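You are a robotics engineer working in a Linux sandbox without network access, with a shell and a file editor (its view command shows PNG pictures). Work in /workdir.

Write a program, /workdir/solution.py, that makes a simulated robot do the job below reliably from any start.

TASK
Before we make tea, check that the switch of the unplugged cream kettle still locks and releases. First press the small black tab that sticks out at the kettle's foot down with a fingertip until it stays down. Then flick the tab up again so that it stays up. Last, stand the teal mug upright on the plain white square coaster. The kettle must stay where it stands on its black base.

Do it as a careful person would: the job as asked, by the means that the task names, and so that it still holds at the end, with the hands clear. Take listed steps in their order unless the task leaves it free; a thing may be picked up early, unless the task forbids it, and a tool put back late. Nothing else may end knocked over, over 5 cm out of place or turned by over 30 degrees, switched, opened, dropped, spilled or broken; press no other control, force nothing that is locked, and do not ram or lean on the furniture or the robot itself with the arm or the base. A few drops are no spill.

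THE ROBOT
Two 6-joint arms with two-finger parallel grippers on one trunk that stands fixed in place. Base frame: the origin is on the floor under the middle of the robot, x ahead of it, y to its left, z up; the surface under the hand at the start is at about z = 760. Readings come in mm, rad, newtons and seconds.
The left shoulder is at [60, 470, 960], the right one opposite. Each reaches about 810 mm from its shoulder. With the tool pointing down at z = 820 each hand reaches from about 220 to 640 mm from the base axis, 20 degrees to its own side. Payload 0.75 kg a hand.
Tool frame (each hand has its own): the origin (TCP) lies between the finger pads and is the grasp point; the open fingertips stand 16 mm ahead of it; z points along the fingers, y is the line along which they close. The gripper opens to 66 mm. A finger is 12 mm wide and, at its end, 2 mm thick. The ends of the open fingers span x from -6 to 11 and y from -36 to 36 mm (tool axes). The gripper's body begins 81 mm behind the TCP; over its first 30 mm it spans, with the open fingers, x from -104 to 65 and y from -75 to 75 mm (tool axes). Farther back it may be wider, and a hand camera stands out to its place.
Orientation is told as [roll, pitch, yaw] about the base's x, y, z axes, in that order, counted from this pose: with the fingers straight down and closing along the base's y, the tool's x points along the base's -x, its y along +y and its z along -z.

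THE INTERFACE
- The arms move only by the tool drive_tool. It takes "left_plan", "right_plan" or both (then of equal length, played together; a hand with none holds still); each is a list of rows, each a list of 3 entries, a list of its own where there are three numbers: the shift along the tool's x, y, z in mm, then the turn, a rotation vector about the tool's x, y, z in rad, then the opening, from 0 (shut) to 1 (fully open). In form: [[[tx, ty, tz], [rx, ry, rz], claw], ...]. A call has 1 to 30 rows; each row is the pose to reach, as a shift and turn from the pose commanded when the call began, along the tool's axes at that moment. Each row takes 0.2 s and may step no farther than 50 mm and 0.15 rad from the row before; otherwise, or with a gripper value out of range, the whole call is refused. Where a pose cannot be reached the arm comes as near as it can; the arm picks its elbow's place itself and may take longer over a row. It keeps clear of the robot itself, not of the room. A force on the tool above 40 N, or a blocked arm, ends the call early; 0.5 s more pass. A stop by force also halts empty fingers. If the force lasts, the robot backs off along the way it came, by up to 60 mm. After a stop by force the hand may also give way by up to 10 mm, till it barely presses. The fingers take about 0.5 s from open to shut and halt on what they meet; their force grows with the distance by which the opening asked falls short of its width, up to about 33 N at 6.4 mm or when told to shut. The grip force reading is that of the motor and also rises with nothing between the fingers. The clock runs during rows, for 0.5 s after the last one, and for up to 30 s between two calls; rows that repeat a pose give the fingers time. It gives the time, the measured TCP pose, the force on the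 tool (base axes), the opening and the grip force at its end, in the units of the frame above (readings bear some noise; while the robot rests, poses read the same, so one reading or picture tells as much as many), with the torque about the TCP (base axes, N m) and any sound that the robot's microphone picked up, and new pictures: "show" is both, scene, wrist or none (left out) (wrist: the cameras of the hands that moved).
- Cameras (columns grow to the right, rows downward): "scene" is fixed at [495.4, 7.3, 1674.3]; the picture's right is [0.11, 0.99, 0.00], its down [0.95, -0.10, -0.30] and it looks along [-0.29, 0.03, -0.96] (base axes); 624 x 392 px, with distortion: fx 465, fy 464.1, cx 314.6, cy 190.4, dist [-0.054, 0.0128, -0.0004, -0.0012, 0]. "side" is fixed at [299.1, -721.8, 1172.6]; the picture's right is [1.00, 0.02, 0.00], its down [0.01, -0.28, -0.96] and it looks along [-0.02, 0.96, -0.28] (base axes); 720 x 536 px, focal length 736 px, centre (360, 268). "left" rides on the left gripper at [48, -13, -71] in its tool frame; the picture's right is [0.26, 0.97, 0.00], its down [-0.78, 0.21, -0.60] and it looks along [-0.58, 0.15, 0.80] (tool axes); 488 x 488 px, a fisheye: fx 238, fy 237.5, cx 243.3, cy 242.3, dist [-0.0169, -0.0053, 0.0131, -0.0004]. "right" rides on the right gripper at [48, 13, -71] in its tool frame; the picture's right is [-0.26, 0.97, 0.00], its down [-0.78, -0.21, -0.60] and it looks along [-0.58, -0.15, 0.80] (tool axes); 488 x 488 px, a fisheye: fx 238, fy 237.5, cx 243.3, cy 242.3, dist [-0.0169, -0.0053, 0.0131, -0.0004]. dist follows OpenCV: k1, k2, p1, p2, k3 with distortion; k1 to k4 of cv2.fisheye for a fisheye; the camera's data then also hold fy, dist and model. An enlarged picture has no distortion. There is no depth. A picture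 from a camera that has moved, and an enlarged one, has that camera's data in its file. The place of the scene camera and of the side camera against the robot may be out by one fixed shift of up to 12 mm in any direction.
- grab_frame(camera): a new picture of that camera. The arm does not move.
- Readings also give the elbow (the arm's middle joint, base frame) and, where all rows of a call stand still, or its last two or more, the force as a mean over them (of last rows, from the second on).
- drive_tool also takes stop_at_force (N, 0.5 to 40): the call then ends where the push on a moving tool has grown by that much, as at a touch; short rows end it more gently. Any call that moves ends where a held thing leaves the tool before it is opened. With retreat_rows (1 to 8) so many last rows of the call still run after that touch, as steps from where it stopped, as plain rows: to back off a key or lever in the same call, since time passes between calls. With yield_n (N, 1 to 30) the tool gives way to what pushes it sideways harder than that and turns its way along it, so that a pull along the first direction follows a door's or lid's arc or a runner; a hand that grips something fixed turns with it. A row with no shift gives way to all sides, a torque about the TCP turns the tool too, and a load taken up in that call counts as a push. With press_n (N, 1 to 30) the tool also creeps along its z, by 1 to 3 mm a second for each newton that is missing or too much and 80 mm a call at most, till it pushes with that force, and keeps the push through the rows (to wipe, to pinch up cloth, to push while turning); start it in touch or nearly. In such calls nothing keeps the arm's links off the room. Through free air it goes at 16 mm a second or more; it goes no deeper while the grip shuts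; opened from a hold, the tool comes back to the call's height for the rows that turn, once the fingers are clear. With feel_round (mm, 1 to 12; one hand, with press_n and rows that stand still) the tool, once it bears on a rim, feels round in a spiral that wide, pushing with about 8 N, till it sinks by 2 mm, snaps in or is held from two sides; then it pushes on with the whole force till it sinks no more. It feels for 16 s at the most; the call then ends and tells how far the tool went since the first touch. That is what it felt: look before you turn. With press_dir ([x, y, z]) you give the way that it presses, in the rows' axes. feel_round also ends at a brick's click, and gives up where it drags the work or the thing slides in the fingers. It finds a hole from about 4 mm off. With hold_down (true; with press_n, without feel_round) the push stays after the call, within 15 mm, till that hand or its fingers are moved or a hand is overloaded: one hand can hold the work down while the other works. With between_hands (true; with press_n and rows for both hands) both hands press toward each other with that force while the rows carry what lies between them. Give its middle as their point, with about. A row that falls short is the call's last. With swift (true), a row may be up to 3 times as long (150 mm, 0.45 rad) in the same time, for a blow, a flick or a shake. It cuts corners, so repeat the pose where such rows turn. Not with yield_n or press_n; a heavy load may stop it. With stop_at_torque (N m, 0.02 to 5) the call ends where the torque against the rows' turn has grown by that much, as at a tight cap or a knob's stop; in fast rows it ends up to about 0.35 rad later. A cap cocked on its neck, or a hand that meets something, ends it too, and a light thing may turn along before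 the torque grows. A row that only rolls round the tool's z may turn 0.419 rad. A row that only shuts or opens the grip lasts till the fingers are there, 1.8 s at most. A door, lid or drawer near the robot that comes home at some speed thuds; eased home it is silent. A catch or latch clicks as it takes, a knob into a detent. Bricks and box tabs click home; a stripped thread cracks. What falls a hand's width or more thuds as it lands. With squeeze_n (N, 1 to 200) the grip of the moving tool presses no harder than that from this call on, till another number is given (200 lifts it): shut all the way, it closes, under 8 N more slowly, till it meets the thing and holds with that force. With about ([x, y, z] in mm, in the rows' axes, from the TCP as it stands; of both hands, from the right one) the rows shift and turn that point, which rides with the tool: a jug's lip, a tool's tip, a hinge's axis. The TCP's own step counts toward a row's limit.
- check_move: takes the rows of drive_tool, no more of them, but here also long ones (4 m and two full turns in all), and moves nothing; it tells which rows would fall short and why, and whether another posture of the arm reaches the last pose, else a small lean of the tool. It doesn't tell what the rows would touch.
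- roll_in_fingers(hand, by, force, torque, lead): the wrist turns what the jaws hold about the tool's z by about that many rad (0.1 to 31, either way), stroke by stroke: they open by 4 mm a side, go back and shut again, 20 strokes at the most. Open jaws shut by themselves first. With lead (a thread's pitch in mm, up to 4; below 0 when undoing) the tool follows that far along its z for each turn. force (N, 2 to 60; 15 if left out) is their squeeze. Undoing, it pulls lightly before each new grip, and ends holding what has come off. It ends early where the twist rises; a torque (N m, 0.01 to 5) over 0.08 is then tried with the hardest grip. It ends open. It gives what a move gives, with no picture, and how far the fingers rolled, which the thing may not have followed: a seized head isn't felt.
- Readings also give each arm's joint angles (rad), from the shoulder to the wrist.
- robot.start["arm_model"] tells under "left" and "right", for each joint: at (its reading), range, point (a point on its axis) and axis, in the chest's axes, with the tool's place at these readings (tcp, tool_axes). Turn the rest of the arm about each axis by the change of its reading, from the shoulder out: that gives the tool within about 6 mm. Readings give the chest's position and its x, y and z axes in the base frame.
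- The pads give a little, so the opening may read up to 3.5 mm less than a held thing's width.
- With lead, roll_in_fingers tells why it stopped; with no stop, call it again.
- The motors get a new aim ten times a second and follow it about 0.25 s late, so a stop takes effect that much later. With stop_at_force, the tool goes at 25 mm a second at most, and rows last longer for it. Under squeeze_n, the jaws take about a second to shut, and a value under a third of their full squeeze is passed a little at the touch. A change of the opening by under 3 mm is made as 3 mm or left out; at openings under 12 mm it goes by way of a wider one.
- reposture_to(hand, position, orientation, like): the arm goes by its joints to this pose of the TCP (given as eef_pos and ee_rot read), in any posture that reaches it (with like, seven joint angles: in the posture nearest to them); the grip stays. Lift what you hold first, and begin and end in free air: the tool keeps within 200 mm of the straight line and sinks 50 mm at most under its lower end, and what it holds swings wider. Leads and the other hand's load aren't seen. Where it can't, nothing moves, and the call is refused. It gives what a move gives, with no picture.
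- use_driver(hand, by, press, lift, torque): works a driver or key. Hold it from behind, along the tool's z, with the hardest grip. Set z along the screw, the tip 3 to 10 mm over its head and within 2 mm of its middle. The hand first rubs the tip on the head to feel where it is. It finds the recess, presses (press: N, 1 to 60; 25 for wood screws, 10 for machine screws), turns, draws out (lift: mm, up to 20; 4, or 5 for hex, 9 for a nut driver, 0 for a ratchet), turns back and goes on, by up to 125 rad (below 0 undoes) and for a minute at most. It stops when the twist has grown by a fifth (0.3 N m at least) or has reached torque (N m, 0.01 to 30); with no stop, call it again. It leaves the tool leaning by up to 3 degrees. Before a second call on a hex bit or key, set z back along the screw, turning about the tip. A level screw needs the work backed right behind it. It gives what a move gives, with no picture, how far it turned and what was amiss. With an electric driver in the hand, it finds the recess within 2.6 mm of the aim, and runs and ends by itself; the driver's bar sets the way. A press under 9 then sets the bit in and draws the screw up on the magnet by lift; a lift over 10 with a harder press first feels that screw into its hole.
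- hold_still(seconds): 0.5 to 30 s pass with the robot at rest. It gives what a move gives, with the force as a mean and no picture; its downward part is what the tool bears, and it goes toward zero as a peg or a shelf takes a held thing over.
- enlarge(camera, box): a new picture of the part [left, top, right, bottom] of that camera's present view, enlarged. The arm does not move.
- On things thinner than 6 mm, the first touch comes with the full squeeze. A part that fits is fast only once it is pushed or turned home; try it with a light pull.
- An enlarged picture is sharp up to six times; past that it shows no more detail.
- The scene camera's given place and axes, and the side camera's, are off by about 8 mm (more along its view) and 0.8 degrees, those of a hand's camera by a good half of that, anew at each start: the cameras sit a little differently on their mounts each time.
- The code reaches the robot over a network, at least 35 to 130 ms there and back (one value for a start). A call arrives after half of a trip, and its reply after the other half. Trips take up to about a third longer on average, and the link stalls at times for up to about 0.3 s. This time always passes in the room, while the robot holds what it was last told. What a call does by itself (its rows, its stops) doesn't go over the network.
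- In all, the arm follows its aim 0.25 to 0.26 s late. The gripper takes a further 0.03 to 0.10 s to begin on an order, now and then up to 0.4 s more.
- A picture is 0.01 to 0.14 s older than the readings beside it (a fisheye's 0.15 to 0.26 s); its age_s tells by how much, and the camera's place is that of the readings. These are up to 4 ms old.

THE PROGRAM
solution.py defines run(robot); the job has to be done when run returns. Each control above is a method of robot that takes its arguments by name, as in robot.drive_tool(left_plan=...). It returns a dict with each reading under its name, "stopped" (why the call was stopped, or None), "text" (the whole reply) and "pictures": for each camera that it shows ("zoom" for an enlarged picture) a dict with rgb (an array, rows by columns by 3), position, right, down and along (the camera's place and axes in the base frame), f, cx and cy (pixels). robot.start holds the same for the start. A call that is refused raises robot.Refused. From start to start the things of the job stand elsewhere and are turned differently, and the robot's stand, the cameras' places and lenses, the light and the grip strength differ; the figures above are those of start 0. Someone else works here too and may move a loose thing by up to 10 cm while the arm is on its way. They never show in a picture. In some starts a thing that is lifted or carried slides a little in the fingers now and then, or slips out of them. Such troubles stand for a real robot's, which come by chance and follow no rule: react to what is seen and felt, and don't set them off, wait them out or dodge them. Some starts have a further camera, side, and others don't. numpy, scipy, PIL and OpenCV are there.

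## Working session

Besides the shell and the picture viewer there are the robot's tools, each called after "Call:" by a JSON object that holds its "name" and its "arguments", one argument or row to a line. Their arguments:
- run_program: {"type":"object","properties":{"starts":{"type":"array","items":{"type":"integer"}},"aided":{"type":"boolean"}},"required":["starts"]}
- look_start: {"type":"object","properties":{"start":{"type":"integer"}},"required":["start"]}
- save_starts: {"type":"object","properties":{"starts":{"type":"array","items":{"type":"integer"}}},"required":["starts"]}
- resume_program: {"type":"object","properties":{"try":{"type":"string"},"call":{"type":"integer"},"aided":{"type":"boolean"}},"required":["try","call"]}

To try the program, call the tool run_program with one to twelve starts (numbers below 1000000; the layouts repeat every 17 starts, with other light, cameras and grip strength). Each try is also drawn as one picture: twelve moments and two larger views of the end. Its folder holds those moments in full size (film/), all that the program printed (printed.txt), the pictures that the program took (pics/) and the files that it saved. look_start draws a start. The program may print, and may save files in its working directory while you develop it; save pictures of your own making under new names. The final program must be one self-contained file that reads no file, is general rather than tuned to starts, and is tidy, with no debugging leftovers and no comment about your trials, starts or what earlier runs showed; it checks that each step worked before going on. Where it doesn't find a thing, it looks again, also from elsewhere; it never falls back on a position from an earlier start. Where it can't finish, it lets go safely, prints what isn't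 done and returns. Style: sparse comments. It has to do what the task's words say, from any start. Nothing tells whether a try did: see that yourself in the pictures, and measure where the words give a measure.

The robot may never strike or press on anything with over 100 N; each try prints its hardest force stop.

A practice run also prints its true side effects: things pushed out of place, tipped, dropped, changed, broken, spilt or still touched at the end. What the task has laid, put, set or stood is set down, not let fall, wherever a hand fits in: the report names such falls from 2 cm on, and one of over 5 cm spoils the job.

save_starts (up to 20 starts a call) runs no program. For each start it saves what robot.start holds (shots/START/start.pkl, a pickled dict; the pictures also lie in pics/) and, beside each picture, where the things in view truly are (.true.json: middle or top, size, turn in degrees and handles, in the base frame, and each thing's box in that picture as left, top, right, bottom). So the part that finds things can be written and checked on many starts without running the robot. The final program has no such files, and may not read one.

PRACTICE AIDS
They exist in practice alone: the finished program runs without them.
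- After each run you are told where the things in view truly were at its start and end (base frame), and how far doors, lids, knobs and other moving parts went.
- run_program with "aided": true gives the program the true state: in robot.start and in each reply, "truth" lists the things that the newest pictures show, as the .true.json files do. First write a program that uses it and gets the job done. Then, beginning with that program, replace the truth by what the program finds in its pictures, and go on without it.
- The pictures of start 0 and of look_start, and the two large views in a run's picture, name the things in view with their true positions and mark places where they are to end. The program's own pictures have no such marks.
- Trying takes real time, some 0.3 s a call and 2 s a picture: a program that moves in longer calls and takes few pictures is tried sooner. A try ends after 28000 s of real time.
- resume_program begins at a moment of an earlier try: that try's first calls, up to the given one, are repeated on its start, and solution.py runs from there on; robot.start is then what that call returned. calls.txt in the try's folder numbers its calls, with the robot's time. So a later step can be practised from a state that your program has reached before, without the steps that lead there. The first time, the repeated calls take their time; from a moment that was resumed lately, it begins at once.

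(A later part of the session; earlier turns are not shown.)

Call:
{"name": "run_program", "arguments": {
  "starts": [18,20,22,25,26,27,28,31],
  "aided": true
}}

```text
start 18: the program ran to its end; ended at 131 s after 93 calls; force stops 0; side effects: none; picture: runs/011_start18/film.png
truly, at the start (base frame, mm): kettle switch middle [447.0, 119.0, 798.0], turned to 0.0 degrees (shut 0.0, open 14.0); mug middle [474.0, -110.0, 807.0], turned -73.0 degrees; blank coaster middle [305.0, -26.0, 762.0], turned -160.0 degrees; kettle lid middle [404.0, 220.0, 975.0], turned to -0.0 degrees (shut 0.0, open 82.0); kettle middle [431.0, 217.0, 874.0], turned -5.0 degrees; kettle base middle [400.0, 220.0, 771.0], turned -5.0 degrees; kettle cord middle [395.0, 373.0, 769.0]; gift tag middle [580.0, -20.0, 761.0], turned -88.0 degrees; gift tag middle [580.0, 50.0, 761.0], turned -86.0 degrees; kettle plug middle [440.0, 420.0, 774.0], turned -90.0 degrees
truly, at the end (base frame, mm): kettle switch middle [447.0, 119.0, 798.0], turned to 0.0 degrees (shut 0.0, open 14.0); mug middle [317.0, -39.0, 811.0], turned -54.0 degrees; blank coaster middle [305.0, -26.0, 762.0], turned -160.0 degrees; kettle lid middle [404.0, 220.0, 975.0], turned to -0.0 degrees (shut 0.0, open 82.0); kettle plug middle [440.0, 420.0, 774.0], turned -90.0 degrees; kettle cord middle [395.0, 373.0, 769.0]; kettle middle [431.0, 217.0, 874.0], turned -5.0 degrees; tape dispenser middle [570.0, -430.0, 796.0], turned -90.0 degrees; seal press lever middle [687.0, 480.0, 912.0], turned to -0.0 degrees (shut 0.0, open 38.0); kettle base middle [400.0, 220.0, 771.0], turned -5.0 degrees; foil press power switch middle [655.0, -463.0, 796.0], slid to 0.0 (shut 0.0, open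 12.0)
truly, parts that move: kettle switch turns from 0 (shut) to 14 (open) degrees: 0 at the start, 0 to 14 on the way, 0 at the end; kettle lid turns from 0 (shut) to 82 (open) degrees: -0 at the start, -0 to -0 on the way, -0 at the end; seal press lever turns from 0 (shut) to 38 (open) degrees: -0 at the start, -0 to -0 on the way, -0 at the end; foil press power switch slides from 0 (shut) to 12 (open) mm: 0 at the start, 0 to 0 on the way, 0 at the end; embosser plate slides from 0 (shut) to 185 (open) mm: 0 at the start, 0 to 0 on the way, 0 at the end; embosser roller turns from 0 (shut) to 360 (open) degrees: 0 at the start, 0 to 0 on the way, 0 at the end
93 done

start 20: the program ran to its end; ended at 117 s after 86 calls; force stops 0; side effects: none; picture: runs/011_start20/film.png
truly, at the start (base frame, mm): kettle switch middle [447.0, 169.0, 798.0], turned to 0.0 degrees (shut 0.0, open 14.0); mug middle [437.0, -126.0, 807.0], turned 177.0 degrees; blank coaster middle [421.0, 2.0, 762.0], turned -70.0 degrees; kettle lid middle [403.0, 270.0, 975.0], turned to -0.0 degrees (shut 0.0, open 82.0); kettle middle [431.0, 267.0, 874.0], turned -5.0 degrees; kettle base middle [400.0, 270.0, 771.0], turned -5.0 degrees; kettle cord middle [394.0, 423.0, 769.0]; gift tag middle [580.0, 100.0, 761.0], turned -86.0 degrees
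truly, at the end (base frame, mm): kettle switch middle [447.0, 169.0, 798.0], turned to 0.0 degrees (shut 0.0, open 14.0); mug middle [406.0, -3.0, 811.0], turned -158.0 degrees; blank coaster middle [421.0, 2.0, 762.0], turned -70.0 degrees; kettle lid middle [404.0, 270.0, 975.0], turned to -0.0 degrees (shut 0.0, open 82.0); kettle middle [431.0, 267.0, 874.0], turned -5.0 degrees; kettle cord middle [394.0, 423.0, 769.0]; kettle plug middle [440.0, 470.0, 774.0], turned -90.0 degrees; kettle base middle [400.0, 270.0, 771.0], turned -5.0 degrees; tape dispenser middle [570.0, -380.0, 796.0], turned -90.0 degrees; seal press lever middle [687.0, 530.0, 912.0], turned to -0.0 degrees (shut 0.0, open 38.0)
truly, parts that move: kettle switch turns from 0 (shut) to 14 (open) degrees: 0 at the start, 0 to 14 on the way, 0 at the end; kettle lid turns from 0 (shut) to 82 (open) degrees: -0 at the start, -0 to -0 on the way, -0 at the end; seal press lever turns from 0 (shut) to 38 (open) degrees: -0 at the start, -0 to -0 on the way, -0 at the end; embosser plate slides from 0 (shut) to 185 (open) mm: 0 at the start, 0 to 0 on the way, 0 at the end; embosser roller turns from 0 (shut) to 360 (open) degrees: 0 at the start, 0 to 0 on the way, 0 at the end; foil press power switch slides from 0 (shut) to 12 (open) mm: 0 at the start, 0 to 0 on the way, 0 at the end
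86 done

start 22: the program ran to its end; ended at 128 s after 92 calls; force stops 0; side effects: none; picture: runs/011_start22/film.png
truly, at the start (base frame, mm): kettle switch middle [447.0, 119.0, 798.0], turned to 0.0 degrees (shut 0.0, open 14.0); mug middle [534.0, -156.0, 807.0], turned -130.0 degrees; blank coaster middle [426.0, -13.0, 762.0], turned 94.0 degrees; kettle lid middle [404.0, 220.0, 975.0], turned to -0.0 degrees (shut 0.0, open 82.0); kettle middle [431.0, 217.0, 874.0], turned -5.0 degrees; kettle base middle [400.0, 220.0, 771.0], turned -5.0 degrees; kettle cord middle [395.0, 373.0, 769.0]; kettle plug middle [440.0, 420.0, 774.0], turned -90.0 degrees; gift tag middle [580.0, -20.0, 761.0], turned -88.0 degrees; gift tag middle [580.0, 50.0, 761.0], turned -86.0 degrees
truly, at the end (base frame, mm): kettle switch middle [447.0, 119.0, 798.0], turned to 0.0 degrees (shut 0.0, open 14.0); mug middle [422.0, -27.0, 811.0], turned -112.0 degrees; blank coaster middle [426.0, -13.0, 762.0], turned 94.0 degrees; kettle lid middle [404.0, 220.0, 975.0], turned to -0.0 degrees (shut 0.0, open 82.0); kettle plug middle [440.0, 420.0, 774.0], turned -90.0 degrees; kettle cord middle [395.0, 373.0, 769.0]; kettle middle [431.0, 217.0, 874.0], turned -5.0 degrees; tape dispenser middle [570.0, -430.0, 796.0], turned -90.0 degrees; seal press lever middle [687.0, 480.0, 912.0], turned to -0.0 degrees (shut 0.0, open 38.0); kettle base middle [400.0, 220.0, 771.0], turned -5.0 degrees
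truly, parts that move: kettle switch turns from 0 (shut) to 14 (open) degrees: 0 at the start, 0 to 14 on the way, 0 at the end; kettle lid turns from 0 (shut) to 82 (open) degrees: -0 at the start, -0 to -0 on the way, -0 at the end; seal press lever turns from 0 (shut) to 38 (open) degrees: -0 at the start, -0 to -0 on the way, -0 at the end; embosser plate slides from 0 (shut) to 185 (open) mm: 0 at the start, 0 to 0 on the way, 0 at the end; embosser roller turns from 0 (shut) to 360 (open) degrees: 0 at the start, 0 to 0 on the way, 0 at the end; embosser crank turns from 0 (shut) to 800 (open) degrees: 0 at the start, 0 to 0 on the way, 0 at the end
92 done

start 25: the program ran to its end; ended at 164 s after 137 calls; force stops 0; side effects: none; picture: runs/011_start25/film.png
truly, at the start (base frame, mm): kettle switch middle [397.0, 69.0, 798.0], turned to 0.0 degrees (shut 0.0, open 14.0); mug middle [377.0, -71.0, 807.0], turned -48.0 degrees; blank coaster middle [255.0, -12.0, 762.0], turned 6.0 degrees; kettle lid middle [354.0, 170.0, 975.0], turned to -0.0 degrees (shut 0.0, open 82.0); kettle middle [381.0, 167.0, 874.0], turned -5.0 degrees; kettle base middle [350.0, 170.0, 771.0], turned -5.0 degrees; kettle cord middle [345.0, 323.0, 769.0]; gift tag middle [530.0, -70.0, 761.0], turned -88.0 degrees; gift tag middle [530.0, 0.0, 761.0], turned -86.0 degrees; kettle plug middle [390.0, 370.0, 774.0], turned -90.0 degrees; gift tag middle [645.0, 0.0, 761.0], turned -85.0 degrees; embosser plate middle [655.0, -270.0, 796.0], slid to 0.0 (shut 0.0, open 185.0); seal press lever middle [637.0, 430.0, 912.0], turned to -0.0 degrees (shut 0.0, open 38.0)
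truly, at the end (base frame, mm): kettle switch middle [397.0, 69.0, 798.0], turned to 0.0 degrees (shut 0.0, open 14.0); mug middle [271.0, -21.0, 811.0], turned -36.0 degrees; blank coaster middle [255.0, -12.0, 762.0], turned 6.0 degrees; kettle lid middle [354.0, 170.0, 975.0], turned to -0.0 degrees (shut 0.0, open 82.0); kettle plug middle [390.0, 370.0, 774.0], turned -90.0 degrees; kettle cord middle [345.0, 323.0, 769.0]; seal press lever middle [637.0, 430.0, 912.0], turned to -0.0 degrees (shut 0.0, open 38.0); tape dispenser middle [520.0, -480.0, 796.0], turned -90.0 degrees; kettle middle [381.0, 167.0, 874.0], turned -5.0 degrees; hole punch lever middle [638.0, 580.0, 883.0], turned to -0.0 degrees (shut 0.0, open 32.0); kettle base middle [350.0, 170.0, 771.0], turned -5.0 degrees
truly, parts that move: kettle switch turns from 0 (shut) to 14 (open) degrees: 0 at the start, 0 to 14 on the way, 0 at the end; kettle lid turns from 0 (shut) to 82 (open) degrees: -0 at the start, -0 to -0 on the way, -0 at the end; embosser plate slides from 0 (shut) to 185 (open) mm: 0 at the start, 0 to 0 on the way, 0 at the end; seal press lever turns from 0 (shut) to 38 (open) degrees: -0 at the start, -0 to -0 on the way, -0 at the end; hole punch lever turns from 0 (shut) to 32 (open) degrees: -0 at the start, -0 to -0 on the way, -0 at the end; foil press power switch slides from 0 (shut) to 12 (open) mm: 0 at the start, 0 to 0 on the way, 0 at the end
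137 done

start 26: the program ran to its end; ended at 139 s after 100 calls; force stops 0; side effects: none; picture: runs/011_start26/film.png
truly, at the start (base frame, mm): kettle switch middle [397.0, 119.0, 798.0], turned to 0.0 degrees (shut 0.0, open 14.0); mug middle [448.0, -189.0, 807.0], turned -143.0 degrees; blank coaster middle [404.0, 12.0, 762.0], turned 98.0 degrees; kettle lid middle [353.0, 220.0, 975.0], turned to -0.0 degrees (shut 0.0, open 82.0); kettle middle [381.0, 217.0, 874.0], turned -5.0 degrees; kettle base middle [350.0, 220.0, 771.0], turned -5.0 degrees; gift tag middle [530.0, -20.0, 761.0], turned -88.0 degrees; gift tag middle [530.0, 50.0, 761.0], turned -86.0 degrees; kettle cord middle [344.0, 373.0, 769.0]; kettle plug middle [390.0, 420.0, 774.0], turned -90.0 degrees; embosser plate middle [655.0, -220.0, 796.0], slid to 0.0 (shut 0.0, open 185.0); gift tag middle [645.0, 50.0, 761.0], turned -85.0 degrees; tape dispenser middle [520.0, -430.0, 796.0], turned -90.0 degrees
truly, at the end (base frame, mm): kettle switch middle [397.0, 119.0, 798.0], turned to 0.0 degrees (shut 0.0, open 14.0); mug middle [396.0, -1.0, 811.0], turned -120.0 degrees; blank coaster middle [405.0, 13.0, 762.0], turned 98.0 degrees; kettle lid middle [354.0, 220.0, 975.0], turned to -0.0 degrees (shut 0.0, open 82.0); kettle plug middle [390.0, 420.0, 774.0], turned -90.0 degrees; kettle cord middle [344.0, 373.0, 769.0]; kettle middle [381.0, 217.0, 874.0], turned -5.0 degrees; seal press lever middle [637.0, 480.0, 912.0], turned to -0.0 degrees (shut 0.0, open 38.0); tape dispenser middle [520.0, -430.0, 796.0], turned -90.0 degrees; kettle base middle [350.0, 220.0, 771.0], turned -5.0 degrees; foil press power switch middle [605.0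, -463.0, 796.0], slid to 0.0 (shut 0.0, open 12.0); hole punch lever middle [637.0, 630.0, 883.0], turned to -0.0 degrees (shut 0.0, open 32.0)
truly, parts that move: kettle switch turns from 0 (shut) to 14 (open) degrees: 0 at the start, 0 to 14 on the way, 0 at the end; kettle lid turns from 0 (shut) to 82 (open) degrees: -0 at the start, -0 to -0 on the way, -0 at the end; embosser plate slides from 0 (shut) to 185 (open) mm: 0 at the start, 0 to 0 on the way, 0 at the end; seal press lever turns from 0 (shut) to 38 (open) degrees: -0 at the start, -0 to -0 on the way, -0 at the end; hole punch lever turns from 0 (shut) to 32 (open) degrees: -0 at the start, -0 to -0 on the way, -0 at the end; foil press power switch slides from 0 (shut) to 12 (open) mm: 0 at the start, 0 to 0 on the way, 0 at the end; embosser crank turns from 0 (shut) to 800 (open) degrees: 0 at the start, 0 to 0 on the way, 0 at the end; embosser roller turns from 0 (shut) to 360 (open) degrees: 0 at the start, 0 to 0 on the way, 0 at the end
100 done

start 27: the program ran to its end; ended at 121 s after 90 calls; force stops 0; side effects: none; picture: runs/011_start27/film.png
truly, at the start (base frame, mm): kettle switch middle [397.0, 119.0, 798.0], turned to 0.0 degrees (shut 0.0, open 14.0); mug middle [360.0, -147.0, 807.0], turned -166.0 degrees; blank coaster middle [288.0, -38.0, 762.0], turned -169.0 degrees; kettle lid middle [353.0, 220.0, 975.0], turned to -0.0 degrees (shut 0.0, open 82.0); kettle middle [381.0, 217.0, 874.0], turned -5.0 degrees; kettle base middle [350.0, 220.0, 771.0], turned -5.0 degrees; gift tag middle [530.0, 50.0, 761.0], turned -86.0 degrees; kettle cord middle [344.0, 373.0, 769.0]; gift tag middle [530.0, -20.0, 761.0], turned -88.0 degrees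; kettle plug middle [390.0, 420.0, 774.0], turned -90.0 degrees; embosser plate middle [655.0, -220.0, 796.0], slid to 0.0 (shut 0.0, open 185.0); tape dispenser middle [520.0, -430.0, 796.0], turned -90.0 degrees; gift tag middle [645.0, 50.0, 761.0], turned -85.0 degrees
truly, at the end (base frame, mm): kettle switch middle [397.0, 119.0, 798.0], turned to 0.0 degrees (shut 0.0, open 14.0); mug middle [274.0, -45.0, 811.0], turned -150.0 degrees; blank coaster middle [288.0, -38.0, 762.0], turned -169.0 degrees; kettle lid middle [353.0, 220.0, 975.0], turned to -0.0 degrees (shut 0.0, open 82.0); kettle plug middle [390.0, 420.0, 774.0], turned -90.0 degrees; kettle cord middle [344.0, 373.0, 769.0]; kettle middle [381.0, 217.0, 874.0], turned -5.0 degrees; seal press lever middle [637.0, 480.0, 912.0], turned to -0.0 degrees (shut 0.0, open 38.0); tape dispenser middle [520.0, -430.0, 796.0], turned -90.0 degrees; kettle base middle [350.0, 220.0, 771.0], turned -5.0 degrees; foil press power switch middle [605.0, -463.0, 796.0], slid to 0.0 (shut 0.0, open 12.0); hole punch lever middle [637.0, 630.0, 883.0], turned to -0.0 degrees (shut 0.0, open 32.0)
truly, parts that move: kettle switch turns from 0 (shut) to 14 (open) degrees: 0 at the start, 0 to 14 on the way, 0 at the end; kettle lid turns from 0 (shut) to 82 (open) degrees: -0 at the start, -0 to -0 on the way, -0 at the end; embosser plate slides from 0 (shut) to 185 (open) mm: 0 at the start, 0 to 0 on the way, 0 at the end; seal press lever turns from 0 (shut) to 38 (open) degrees: -0 at the start, -0 to -0 on the way, -0 at the end; hole punch lever turns from 0 (shut) to 32 (open) degrees: -0 at the start, -0 to -0 on the way, -0 at the end; foil press power switch slides from 0 (shut) to 12 (open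) mm: 0 at the start, 0 to 0 on the way, 0 at the end; card table left drawer slides from 0 (shut) to 360 (open) mm: 0 at the start, 0 to 0 on the way, 0 at the end; embosser roller turns from 0 (shut) to 360 (open) degrees: 0 at the start, 0 to 0 on the way, 0 at the end
90 done

start 28: the program ran to its end; ended at 119 s after 86 calls; force stops 0; side effects: none; picture: runs/011_start28/film.png
truly, at the start (base frame, mm): kettle switch middle [447.0, 119.0, 798.0], turned to 0.0 degrees (shut 0.0, open 14.0); mug middle [403.0, -165.0, 807.0], turned -91.0 degrees; blank coaster middle [409.0, -23.0, 762.0], turned -85.0 degrees; kettle lid middle [403.0, 220.0, 975.0], turned to -0.0 degrees (shut 0.0, open 82.0); kettle middle [431.0, 217.0, 874.0], turned -5.0 degrees; kettle base middle [400.0, 220.0, 771.0], turned -5.0 degrees; kettle cord middle [394.0, 373.0, 769.0]; gift tag middle [580.0, -20.0, 761.0], turned -88.0 degrees; gift tag middle [580.0, 50.0, 761.0], turned -86.0 degrees; kettle plug middle [440.0, 420.0, 774.0], turned -90.0 degrees; embosser plate middle [705.0, -220.0, 796.0], slid to 0.0 (shut 0.0, open 185.0)
truly, at the end (base frame, mm): kettle switch middle [447.0, 119.0, 798.0], turned to 0.0 degrees (shut 0.0, open 14.0); mug middle [412.0, -39.0, 811.0], turned -80.0 degrees; blank coaster middle [409.0, -23.0, 762.0], turned -85.0 degrees; kettle lid middle [404.0, 220.0, 975.0], turned to -0.0 degrees (shut 0.0, open 82.0); kettle plug middle [440.0, 420.0, 774.0], turned -90.0 degrees; kettle cord middle [394.0, 373.0, 769.0]; kettle middle [431.0, 217.0, 874.0], turned -5.0 degrees; tape dispenser middle [570.0, -430.0, 796.0], turned -90.0 degrees; seal press lever middle [687.0, 480.0, 912.0], turned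 to -0.0 degrees (shut 0.0, open 38.0); kettle base middle [400.0, 220.0, 771.0], turned -5.0 degrees; foil press power switch middle [655.0, -463.0, 796.0], slid to 0.0 (shut 0.0, open 12.0)
truly, parts that move: kettle switch turns from 0 (shut) to 14 (open) degrees: 0 at the start, 0 to 14 on the way, 0 at the end; kettle lid turns from 0 (shut) to 82 (open) degrees: -0 at the start, -0 to -0 on the way, -0 at the end; embosser plate slides from 0 (shut) to 185 (open) mm: 0 at the start, 0 to 0 on the way, 0 at the end; seal press lever turns from 0 (shut) to 38 (open) degrees: -0 at the start, -0 to -0 on the way, -0 at the end; foil press power switch slides from 0 (shut) to 12 (open) mm: 0 at the start, 0 to 0 on the way, 0 at the end; embosser roller turns from 0 (shut) to 360 (open) degrees: 0 at the start, 0 to 0 on the way, 0 at the end
86 done

start 31: the program ran to its end; ended at 123 s after 89 calls; force stops 0; side effects: none; picture: runs/011_start31/film.png
truly, at the start (base frame, mm): kettle switch middle [397.0, 69.0, 798.0], turned to 0.0 degrees (shut 0.0, open 14.0); mug middle [441.0, -170.0, 807.0], turned -50.0 degrees; blank coaster middle [270.0, -26.0, 762.0], turned 140.0 degrees; kettle lid middle [353.0, 170.0, 975.0], turned to -0.0 degrees (shut 0.0, open 82.0); kettle middle [381.0, 167.0, 874.0], turned -5.0 degrees; kettle base middle [350.0, 170.0, 771.0], turned -5.0 degrees; kettle cord middle [344.0, 323.0, 769.0]; gift tag middle [530.0, 0.0, 761.0], turned -86.0 degrees; gift tag middle [530.0, -70.0, 761.0], turned -88.0 degrees; kettle plug middle [390.0, 370.0, 774.0], turned -90.0 degrees
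truly, at the end (base frame, mm): kettle switch middle [397.0, 69.0, 798.0], turned to 0.0 degrees (shut 0.0, open 14.0); mug middle [288.0, -35.0, 811.0], turned -28.0 degrees; blank coaster middle [270.0, -26.0, 762.0], turned 140.0 degrees; kettle lid middle [354.0, 170.0, 975.0], turned to -0.0 degrees (shut 0.0, open 82.0); kettle plug middle [390.0, 370.0, 774.0], turned -90.0 degrees; kettle cord middle [344.0, 323.0, 769.0]; seal press lever middle [637.0, 430.0, 912.0], turned to -0.0 degrees (shut 0.0, open 38.0); tape dispenser middle [520.0, -480.0, 796.0], turned -90.0 degrees; kettle middle [381.0, 167.0, 874.0], turned -5.0 degrees; hole punch lever middle [637.0, 580.0, 883.0], turned to -0.0 degrees (shut 0.0, open 32.0); foil press power switch middle [605.0, -513.0, 796.0], slid to 0.0 (shut 0.0, open 12.0); kettle base middle [350.0, 170.0, 771.0], turned -5.0 degrees; seal press ram middle [665.0, 430.0, 797.0], slid to -0.0 (shut 0.0, open 16.0)
truly, parts that move: kettle switch turns from 0 (shut) to 14 (open) degrees: 0 at the start, 0 to 14 on the way, 0 at the end; kettle lid turns from 0 (shut) to 82 (open) degrees: -0 at the start, -0 to -0 on the way, -0 at the end; seal press lever turns from 0 (shut) to 38 (open) degrees: -0 at the start, -0 to -0 on the way, -0 at the end; hole punch lever turns from 0 (shut) to 32 (open) degrees: -0 at the start, -0 to -0 on the way, -0 at the end; foil press power switch slides from 0 (shut) to 12 (open) mm: 0 at the start, 0 to 0 on the way, 0 at the end; seal press ram slides from 0 (shut) to 16 (open) mm: -0 at the start, -0 to -0 on the way, -0 at the end; embosser plate slides from 0 (shut) to 185 (open) mm: 0 at the start, 0 to 0 on the way, 0 at the end; embosser roller turns from 0 (shut) to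 360 (open) degrees: 0 at the start, 0 to 0 on the way, 0 at the end
89 done
```

```bash
cd /workdir; python dev/sum.py 011; mkdir -p keep; cat src/[a-h]_*.py > keep/v1.py; grep -v tip runs/011_start26/notes.txt | cut -c1-170 | tail -24
```

```text
011_start18 cal ['0.90', '0.98'] sw n19 min 0.85 mug n7 min 0.67 held min 0.63 depth (20, 10) ['[ 5.  42.9 58.9] -1'] off 2.5  []
011_start20 cal ['0.85', '0.95'] sw n20 min 0.89 mug n6 min 0.65 held min 0.49 depth (22, 22) ['[15.  26.1 51.8] -1'] off 3.3  []
011_start22 cal ['0.91', '0.96'] sw n21 min 0.81 mug n6 min 0.69 held min 0.68 depth (23, 21) ['[15.  35.1 51.4] -1'] off 4.8  []
011_start25 cal ['0.90', '0.95'] sw n25 min 0.77 mug n15 min 0.69 held min 0.60 depth (21, 20) ['[ 5.  53.4 42.2] -1', '[ 5.  41.4 66.1] -1'] off 2.3  []
011_start26 cal ['0.98', '0.97'] sw n21 min 0.81 mug n9 min 0.73 held min 0.58 depth (21, 11) ['[ 5.  67.2 84.4] -1'] off 2.5  []
011_start27 cal ['0.92', '0.98'] sw n22 min 0.82 mug n6 min 0.69 held min 0.54 depth (21, 20) ['[ 5.  31.2 47.4] -1'] off 3.5  []
011_start28 cal ['0.92', '0.96'] sw n19 min 0.76 mug n6 min 0.64 held min 0.59 depth (20, 9) ['[ 5.  43.1 51.9] -1'] off 2.7  []
011_start31 cal ['0.85', '1.0'] sw n19 min 0.77 mug n6 min 0.71 held min 0.55 depth (22, 22) ['[ 5.  41.7 65.8] -1'] off 1.2  []
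72 mug sup 0.89 n108 foot [ 506.8 -126.8  760. ] lean 0.0 C [404.5  14.2] | true [ 514.8 -127. ] 760.0 0 [404.0, 12.0] w 66.0 depth -32 
74 mug sup 0.76 n104 foot [ 506.2 -127.5  760. ] lean 0.0 C [404.5  14.2] | true [ 514.8 -127. ] 760.0 0 [404.0, 12.0] w 66.0 depth -1 
76 mug sup 0.74 n100 foot [ 506.2 -127.5  760. ] lean 0.0 C [404.5  14.2] | true [ 514.8 -127. ] 760.0 0 [404.0, 12.0] w 66.0 depth 20 
77 hold [ 5.  67.2 84.4] -1 spot None
79 held sup 0.58 n65 foot [ 504.2 -127.6  774.9] lean 0.9 C [404.5  14.2] | true [ 514.1 -127.3] 773.0 2 [404.0, 12.0] w 3.9 depth 21 
79 coas sup 1.00 n54 foot [ 504.3 -127.4  772.8] lean 1.4 C [405.4  12.4] | true [ 514.1 -127.3] 773.0 2 [404.0, 12.0] w 3.9 depth 21 True
81 held sup 0.64 n65 foot [ 503.5 -125.2  777.2] lean 1.1 C [405.4  12.4] | true [ 512.1 -126.3] 779.0 1 [404.0, 12.0] w 3.9 depth 20 
81 coas sup 0.98 n54 foot [ 503.5 -125.2  776.6] lean 1.4 C [406.   11.8] | true [ 512.1 -126.3] 779.0 1 [404.0, 12.0] w 3.9 depth 20 True
83 held sup 0.74 n71 foot [478.7 -92.5 770.7] lean 0.8 C [406.   11.8] | true [486.7 -92.9] 771.0 1 [404.0, 12.0] w 3.4 depth 11 
83 coas sup 1.00 n49 foot [478.7 -92.5 771.1] lean 1.1 C [403.5  12.6] | true [486.7 -92.9] 771.0 1 [404.0, 12.0] w 3.4 depth 11 True
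85 held sup 0.77 n71 foot [478.6 -94.4 775.3] lean 0.1 C [403.5  12.6] | true [485.7 -93.9] 776.0 1 [404.0, 12.0] w 3.4 depth 11 
85 coas sup 1.00 n49 foot [478.6 -94.4 775.4] lean 0.1 C [403.4  12.4] | true [485.7 -93.9] 776.0 1 [404.0, 12.0] w 3.4 depth 11 True
87 held sup 0.68 n71 foot [454.8 -59.  783. ] lean 0.4 C [403.4  12.4] | true [461.7 -58. ] 783.0 1 [404.0, 12.0] w 3.4 depth 11 
87 coas sup 1.00 n42 foot [454.8 -59.1 783.6] lean 0.4 C [400.2  13.3] | true [461.7 -58. ] 783.0 1 [404.0, 12.0] w 3.4 depth 11 True
89 held sup 0.66 n71 foot [430.8 -26.4 777.4] lean 0.4 C [400.2  13.3] | true [437.6 -25.2] 778.0 1 [404.0, 12.0] w 3.4 depth 11 
89 coas sup 1.00 n34 foot [430.8 -26.5 778.5] lean 0.2 C [399.5  13.2] | true [437.6 -25.2] 778.0 1 [404.0, 12.0] w 3.4 depth 11 True
91 held sup 0.70 n71 foot [405.3   6.8 780.5] lean 0.2 C [399.5  13.2] | true [411.8   8.3] 779.0 1 [404.0, 12.0] w 3.4 depth 11 
91 coas sup 1.00 n28 foot [405.3   6.8 781.2] lean 0.2 C [398.   12.7] | true [411.8   8.3] 779.0 1 [404.0, 12.0] w 3.4 depth 11 True
93 held sup 0.70 n71 foot [398.1  12.4 780.2] lean 0.2 C [398.   12.7] | true [404.5  13.5] 778.0 1 [404.0, 12.0] w 3.4 depth 11 
93 coas sup 1.00 n30 foot [398.1  12.4 780.5] lean 0.2 C [397.9  12.4] | true [404.5  13.5] 778.0 1 [404.0, 12.0] w 3.4 depth 11 True
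95 set down [398.3  13.7 765.5]
98 mug sup 0.73 n116 foot [398.5  14.6 764. ] lean 0.0 C [397.9  12.4] | true [405.5  15.5] 764.0 0 [405.0, 13.0] w 65.8 depth -62 
98 coas sup 1.00 n36 foot [398.5  14.6 764. ] lean 0.0 C [398.2  13.2] | true [405.5  15.5] 764.0 0 [405.0, 13.0] w 65.8 depth -62 True
100 PRINT done
```

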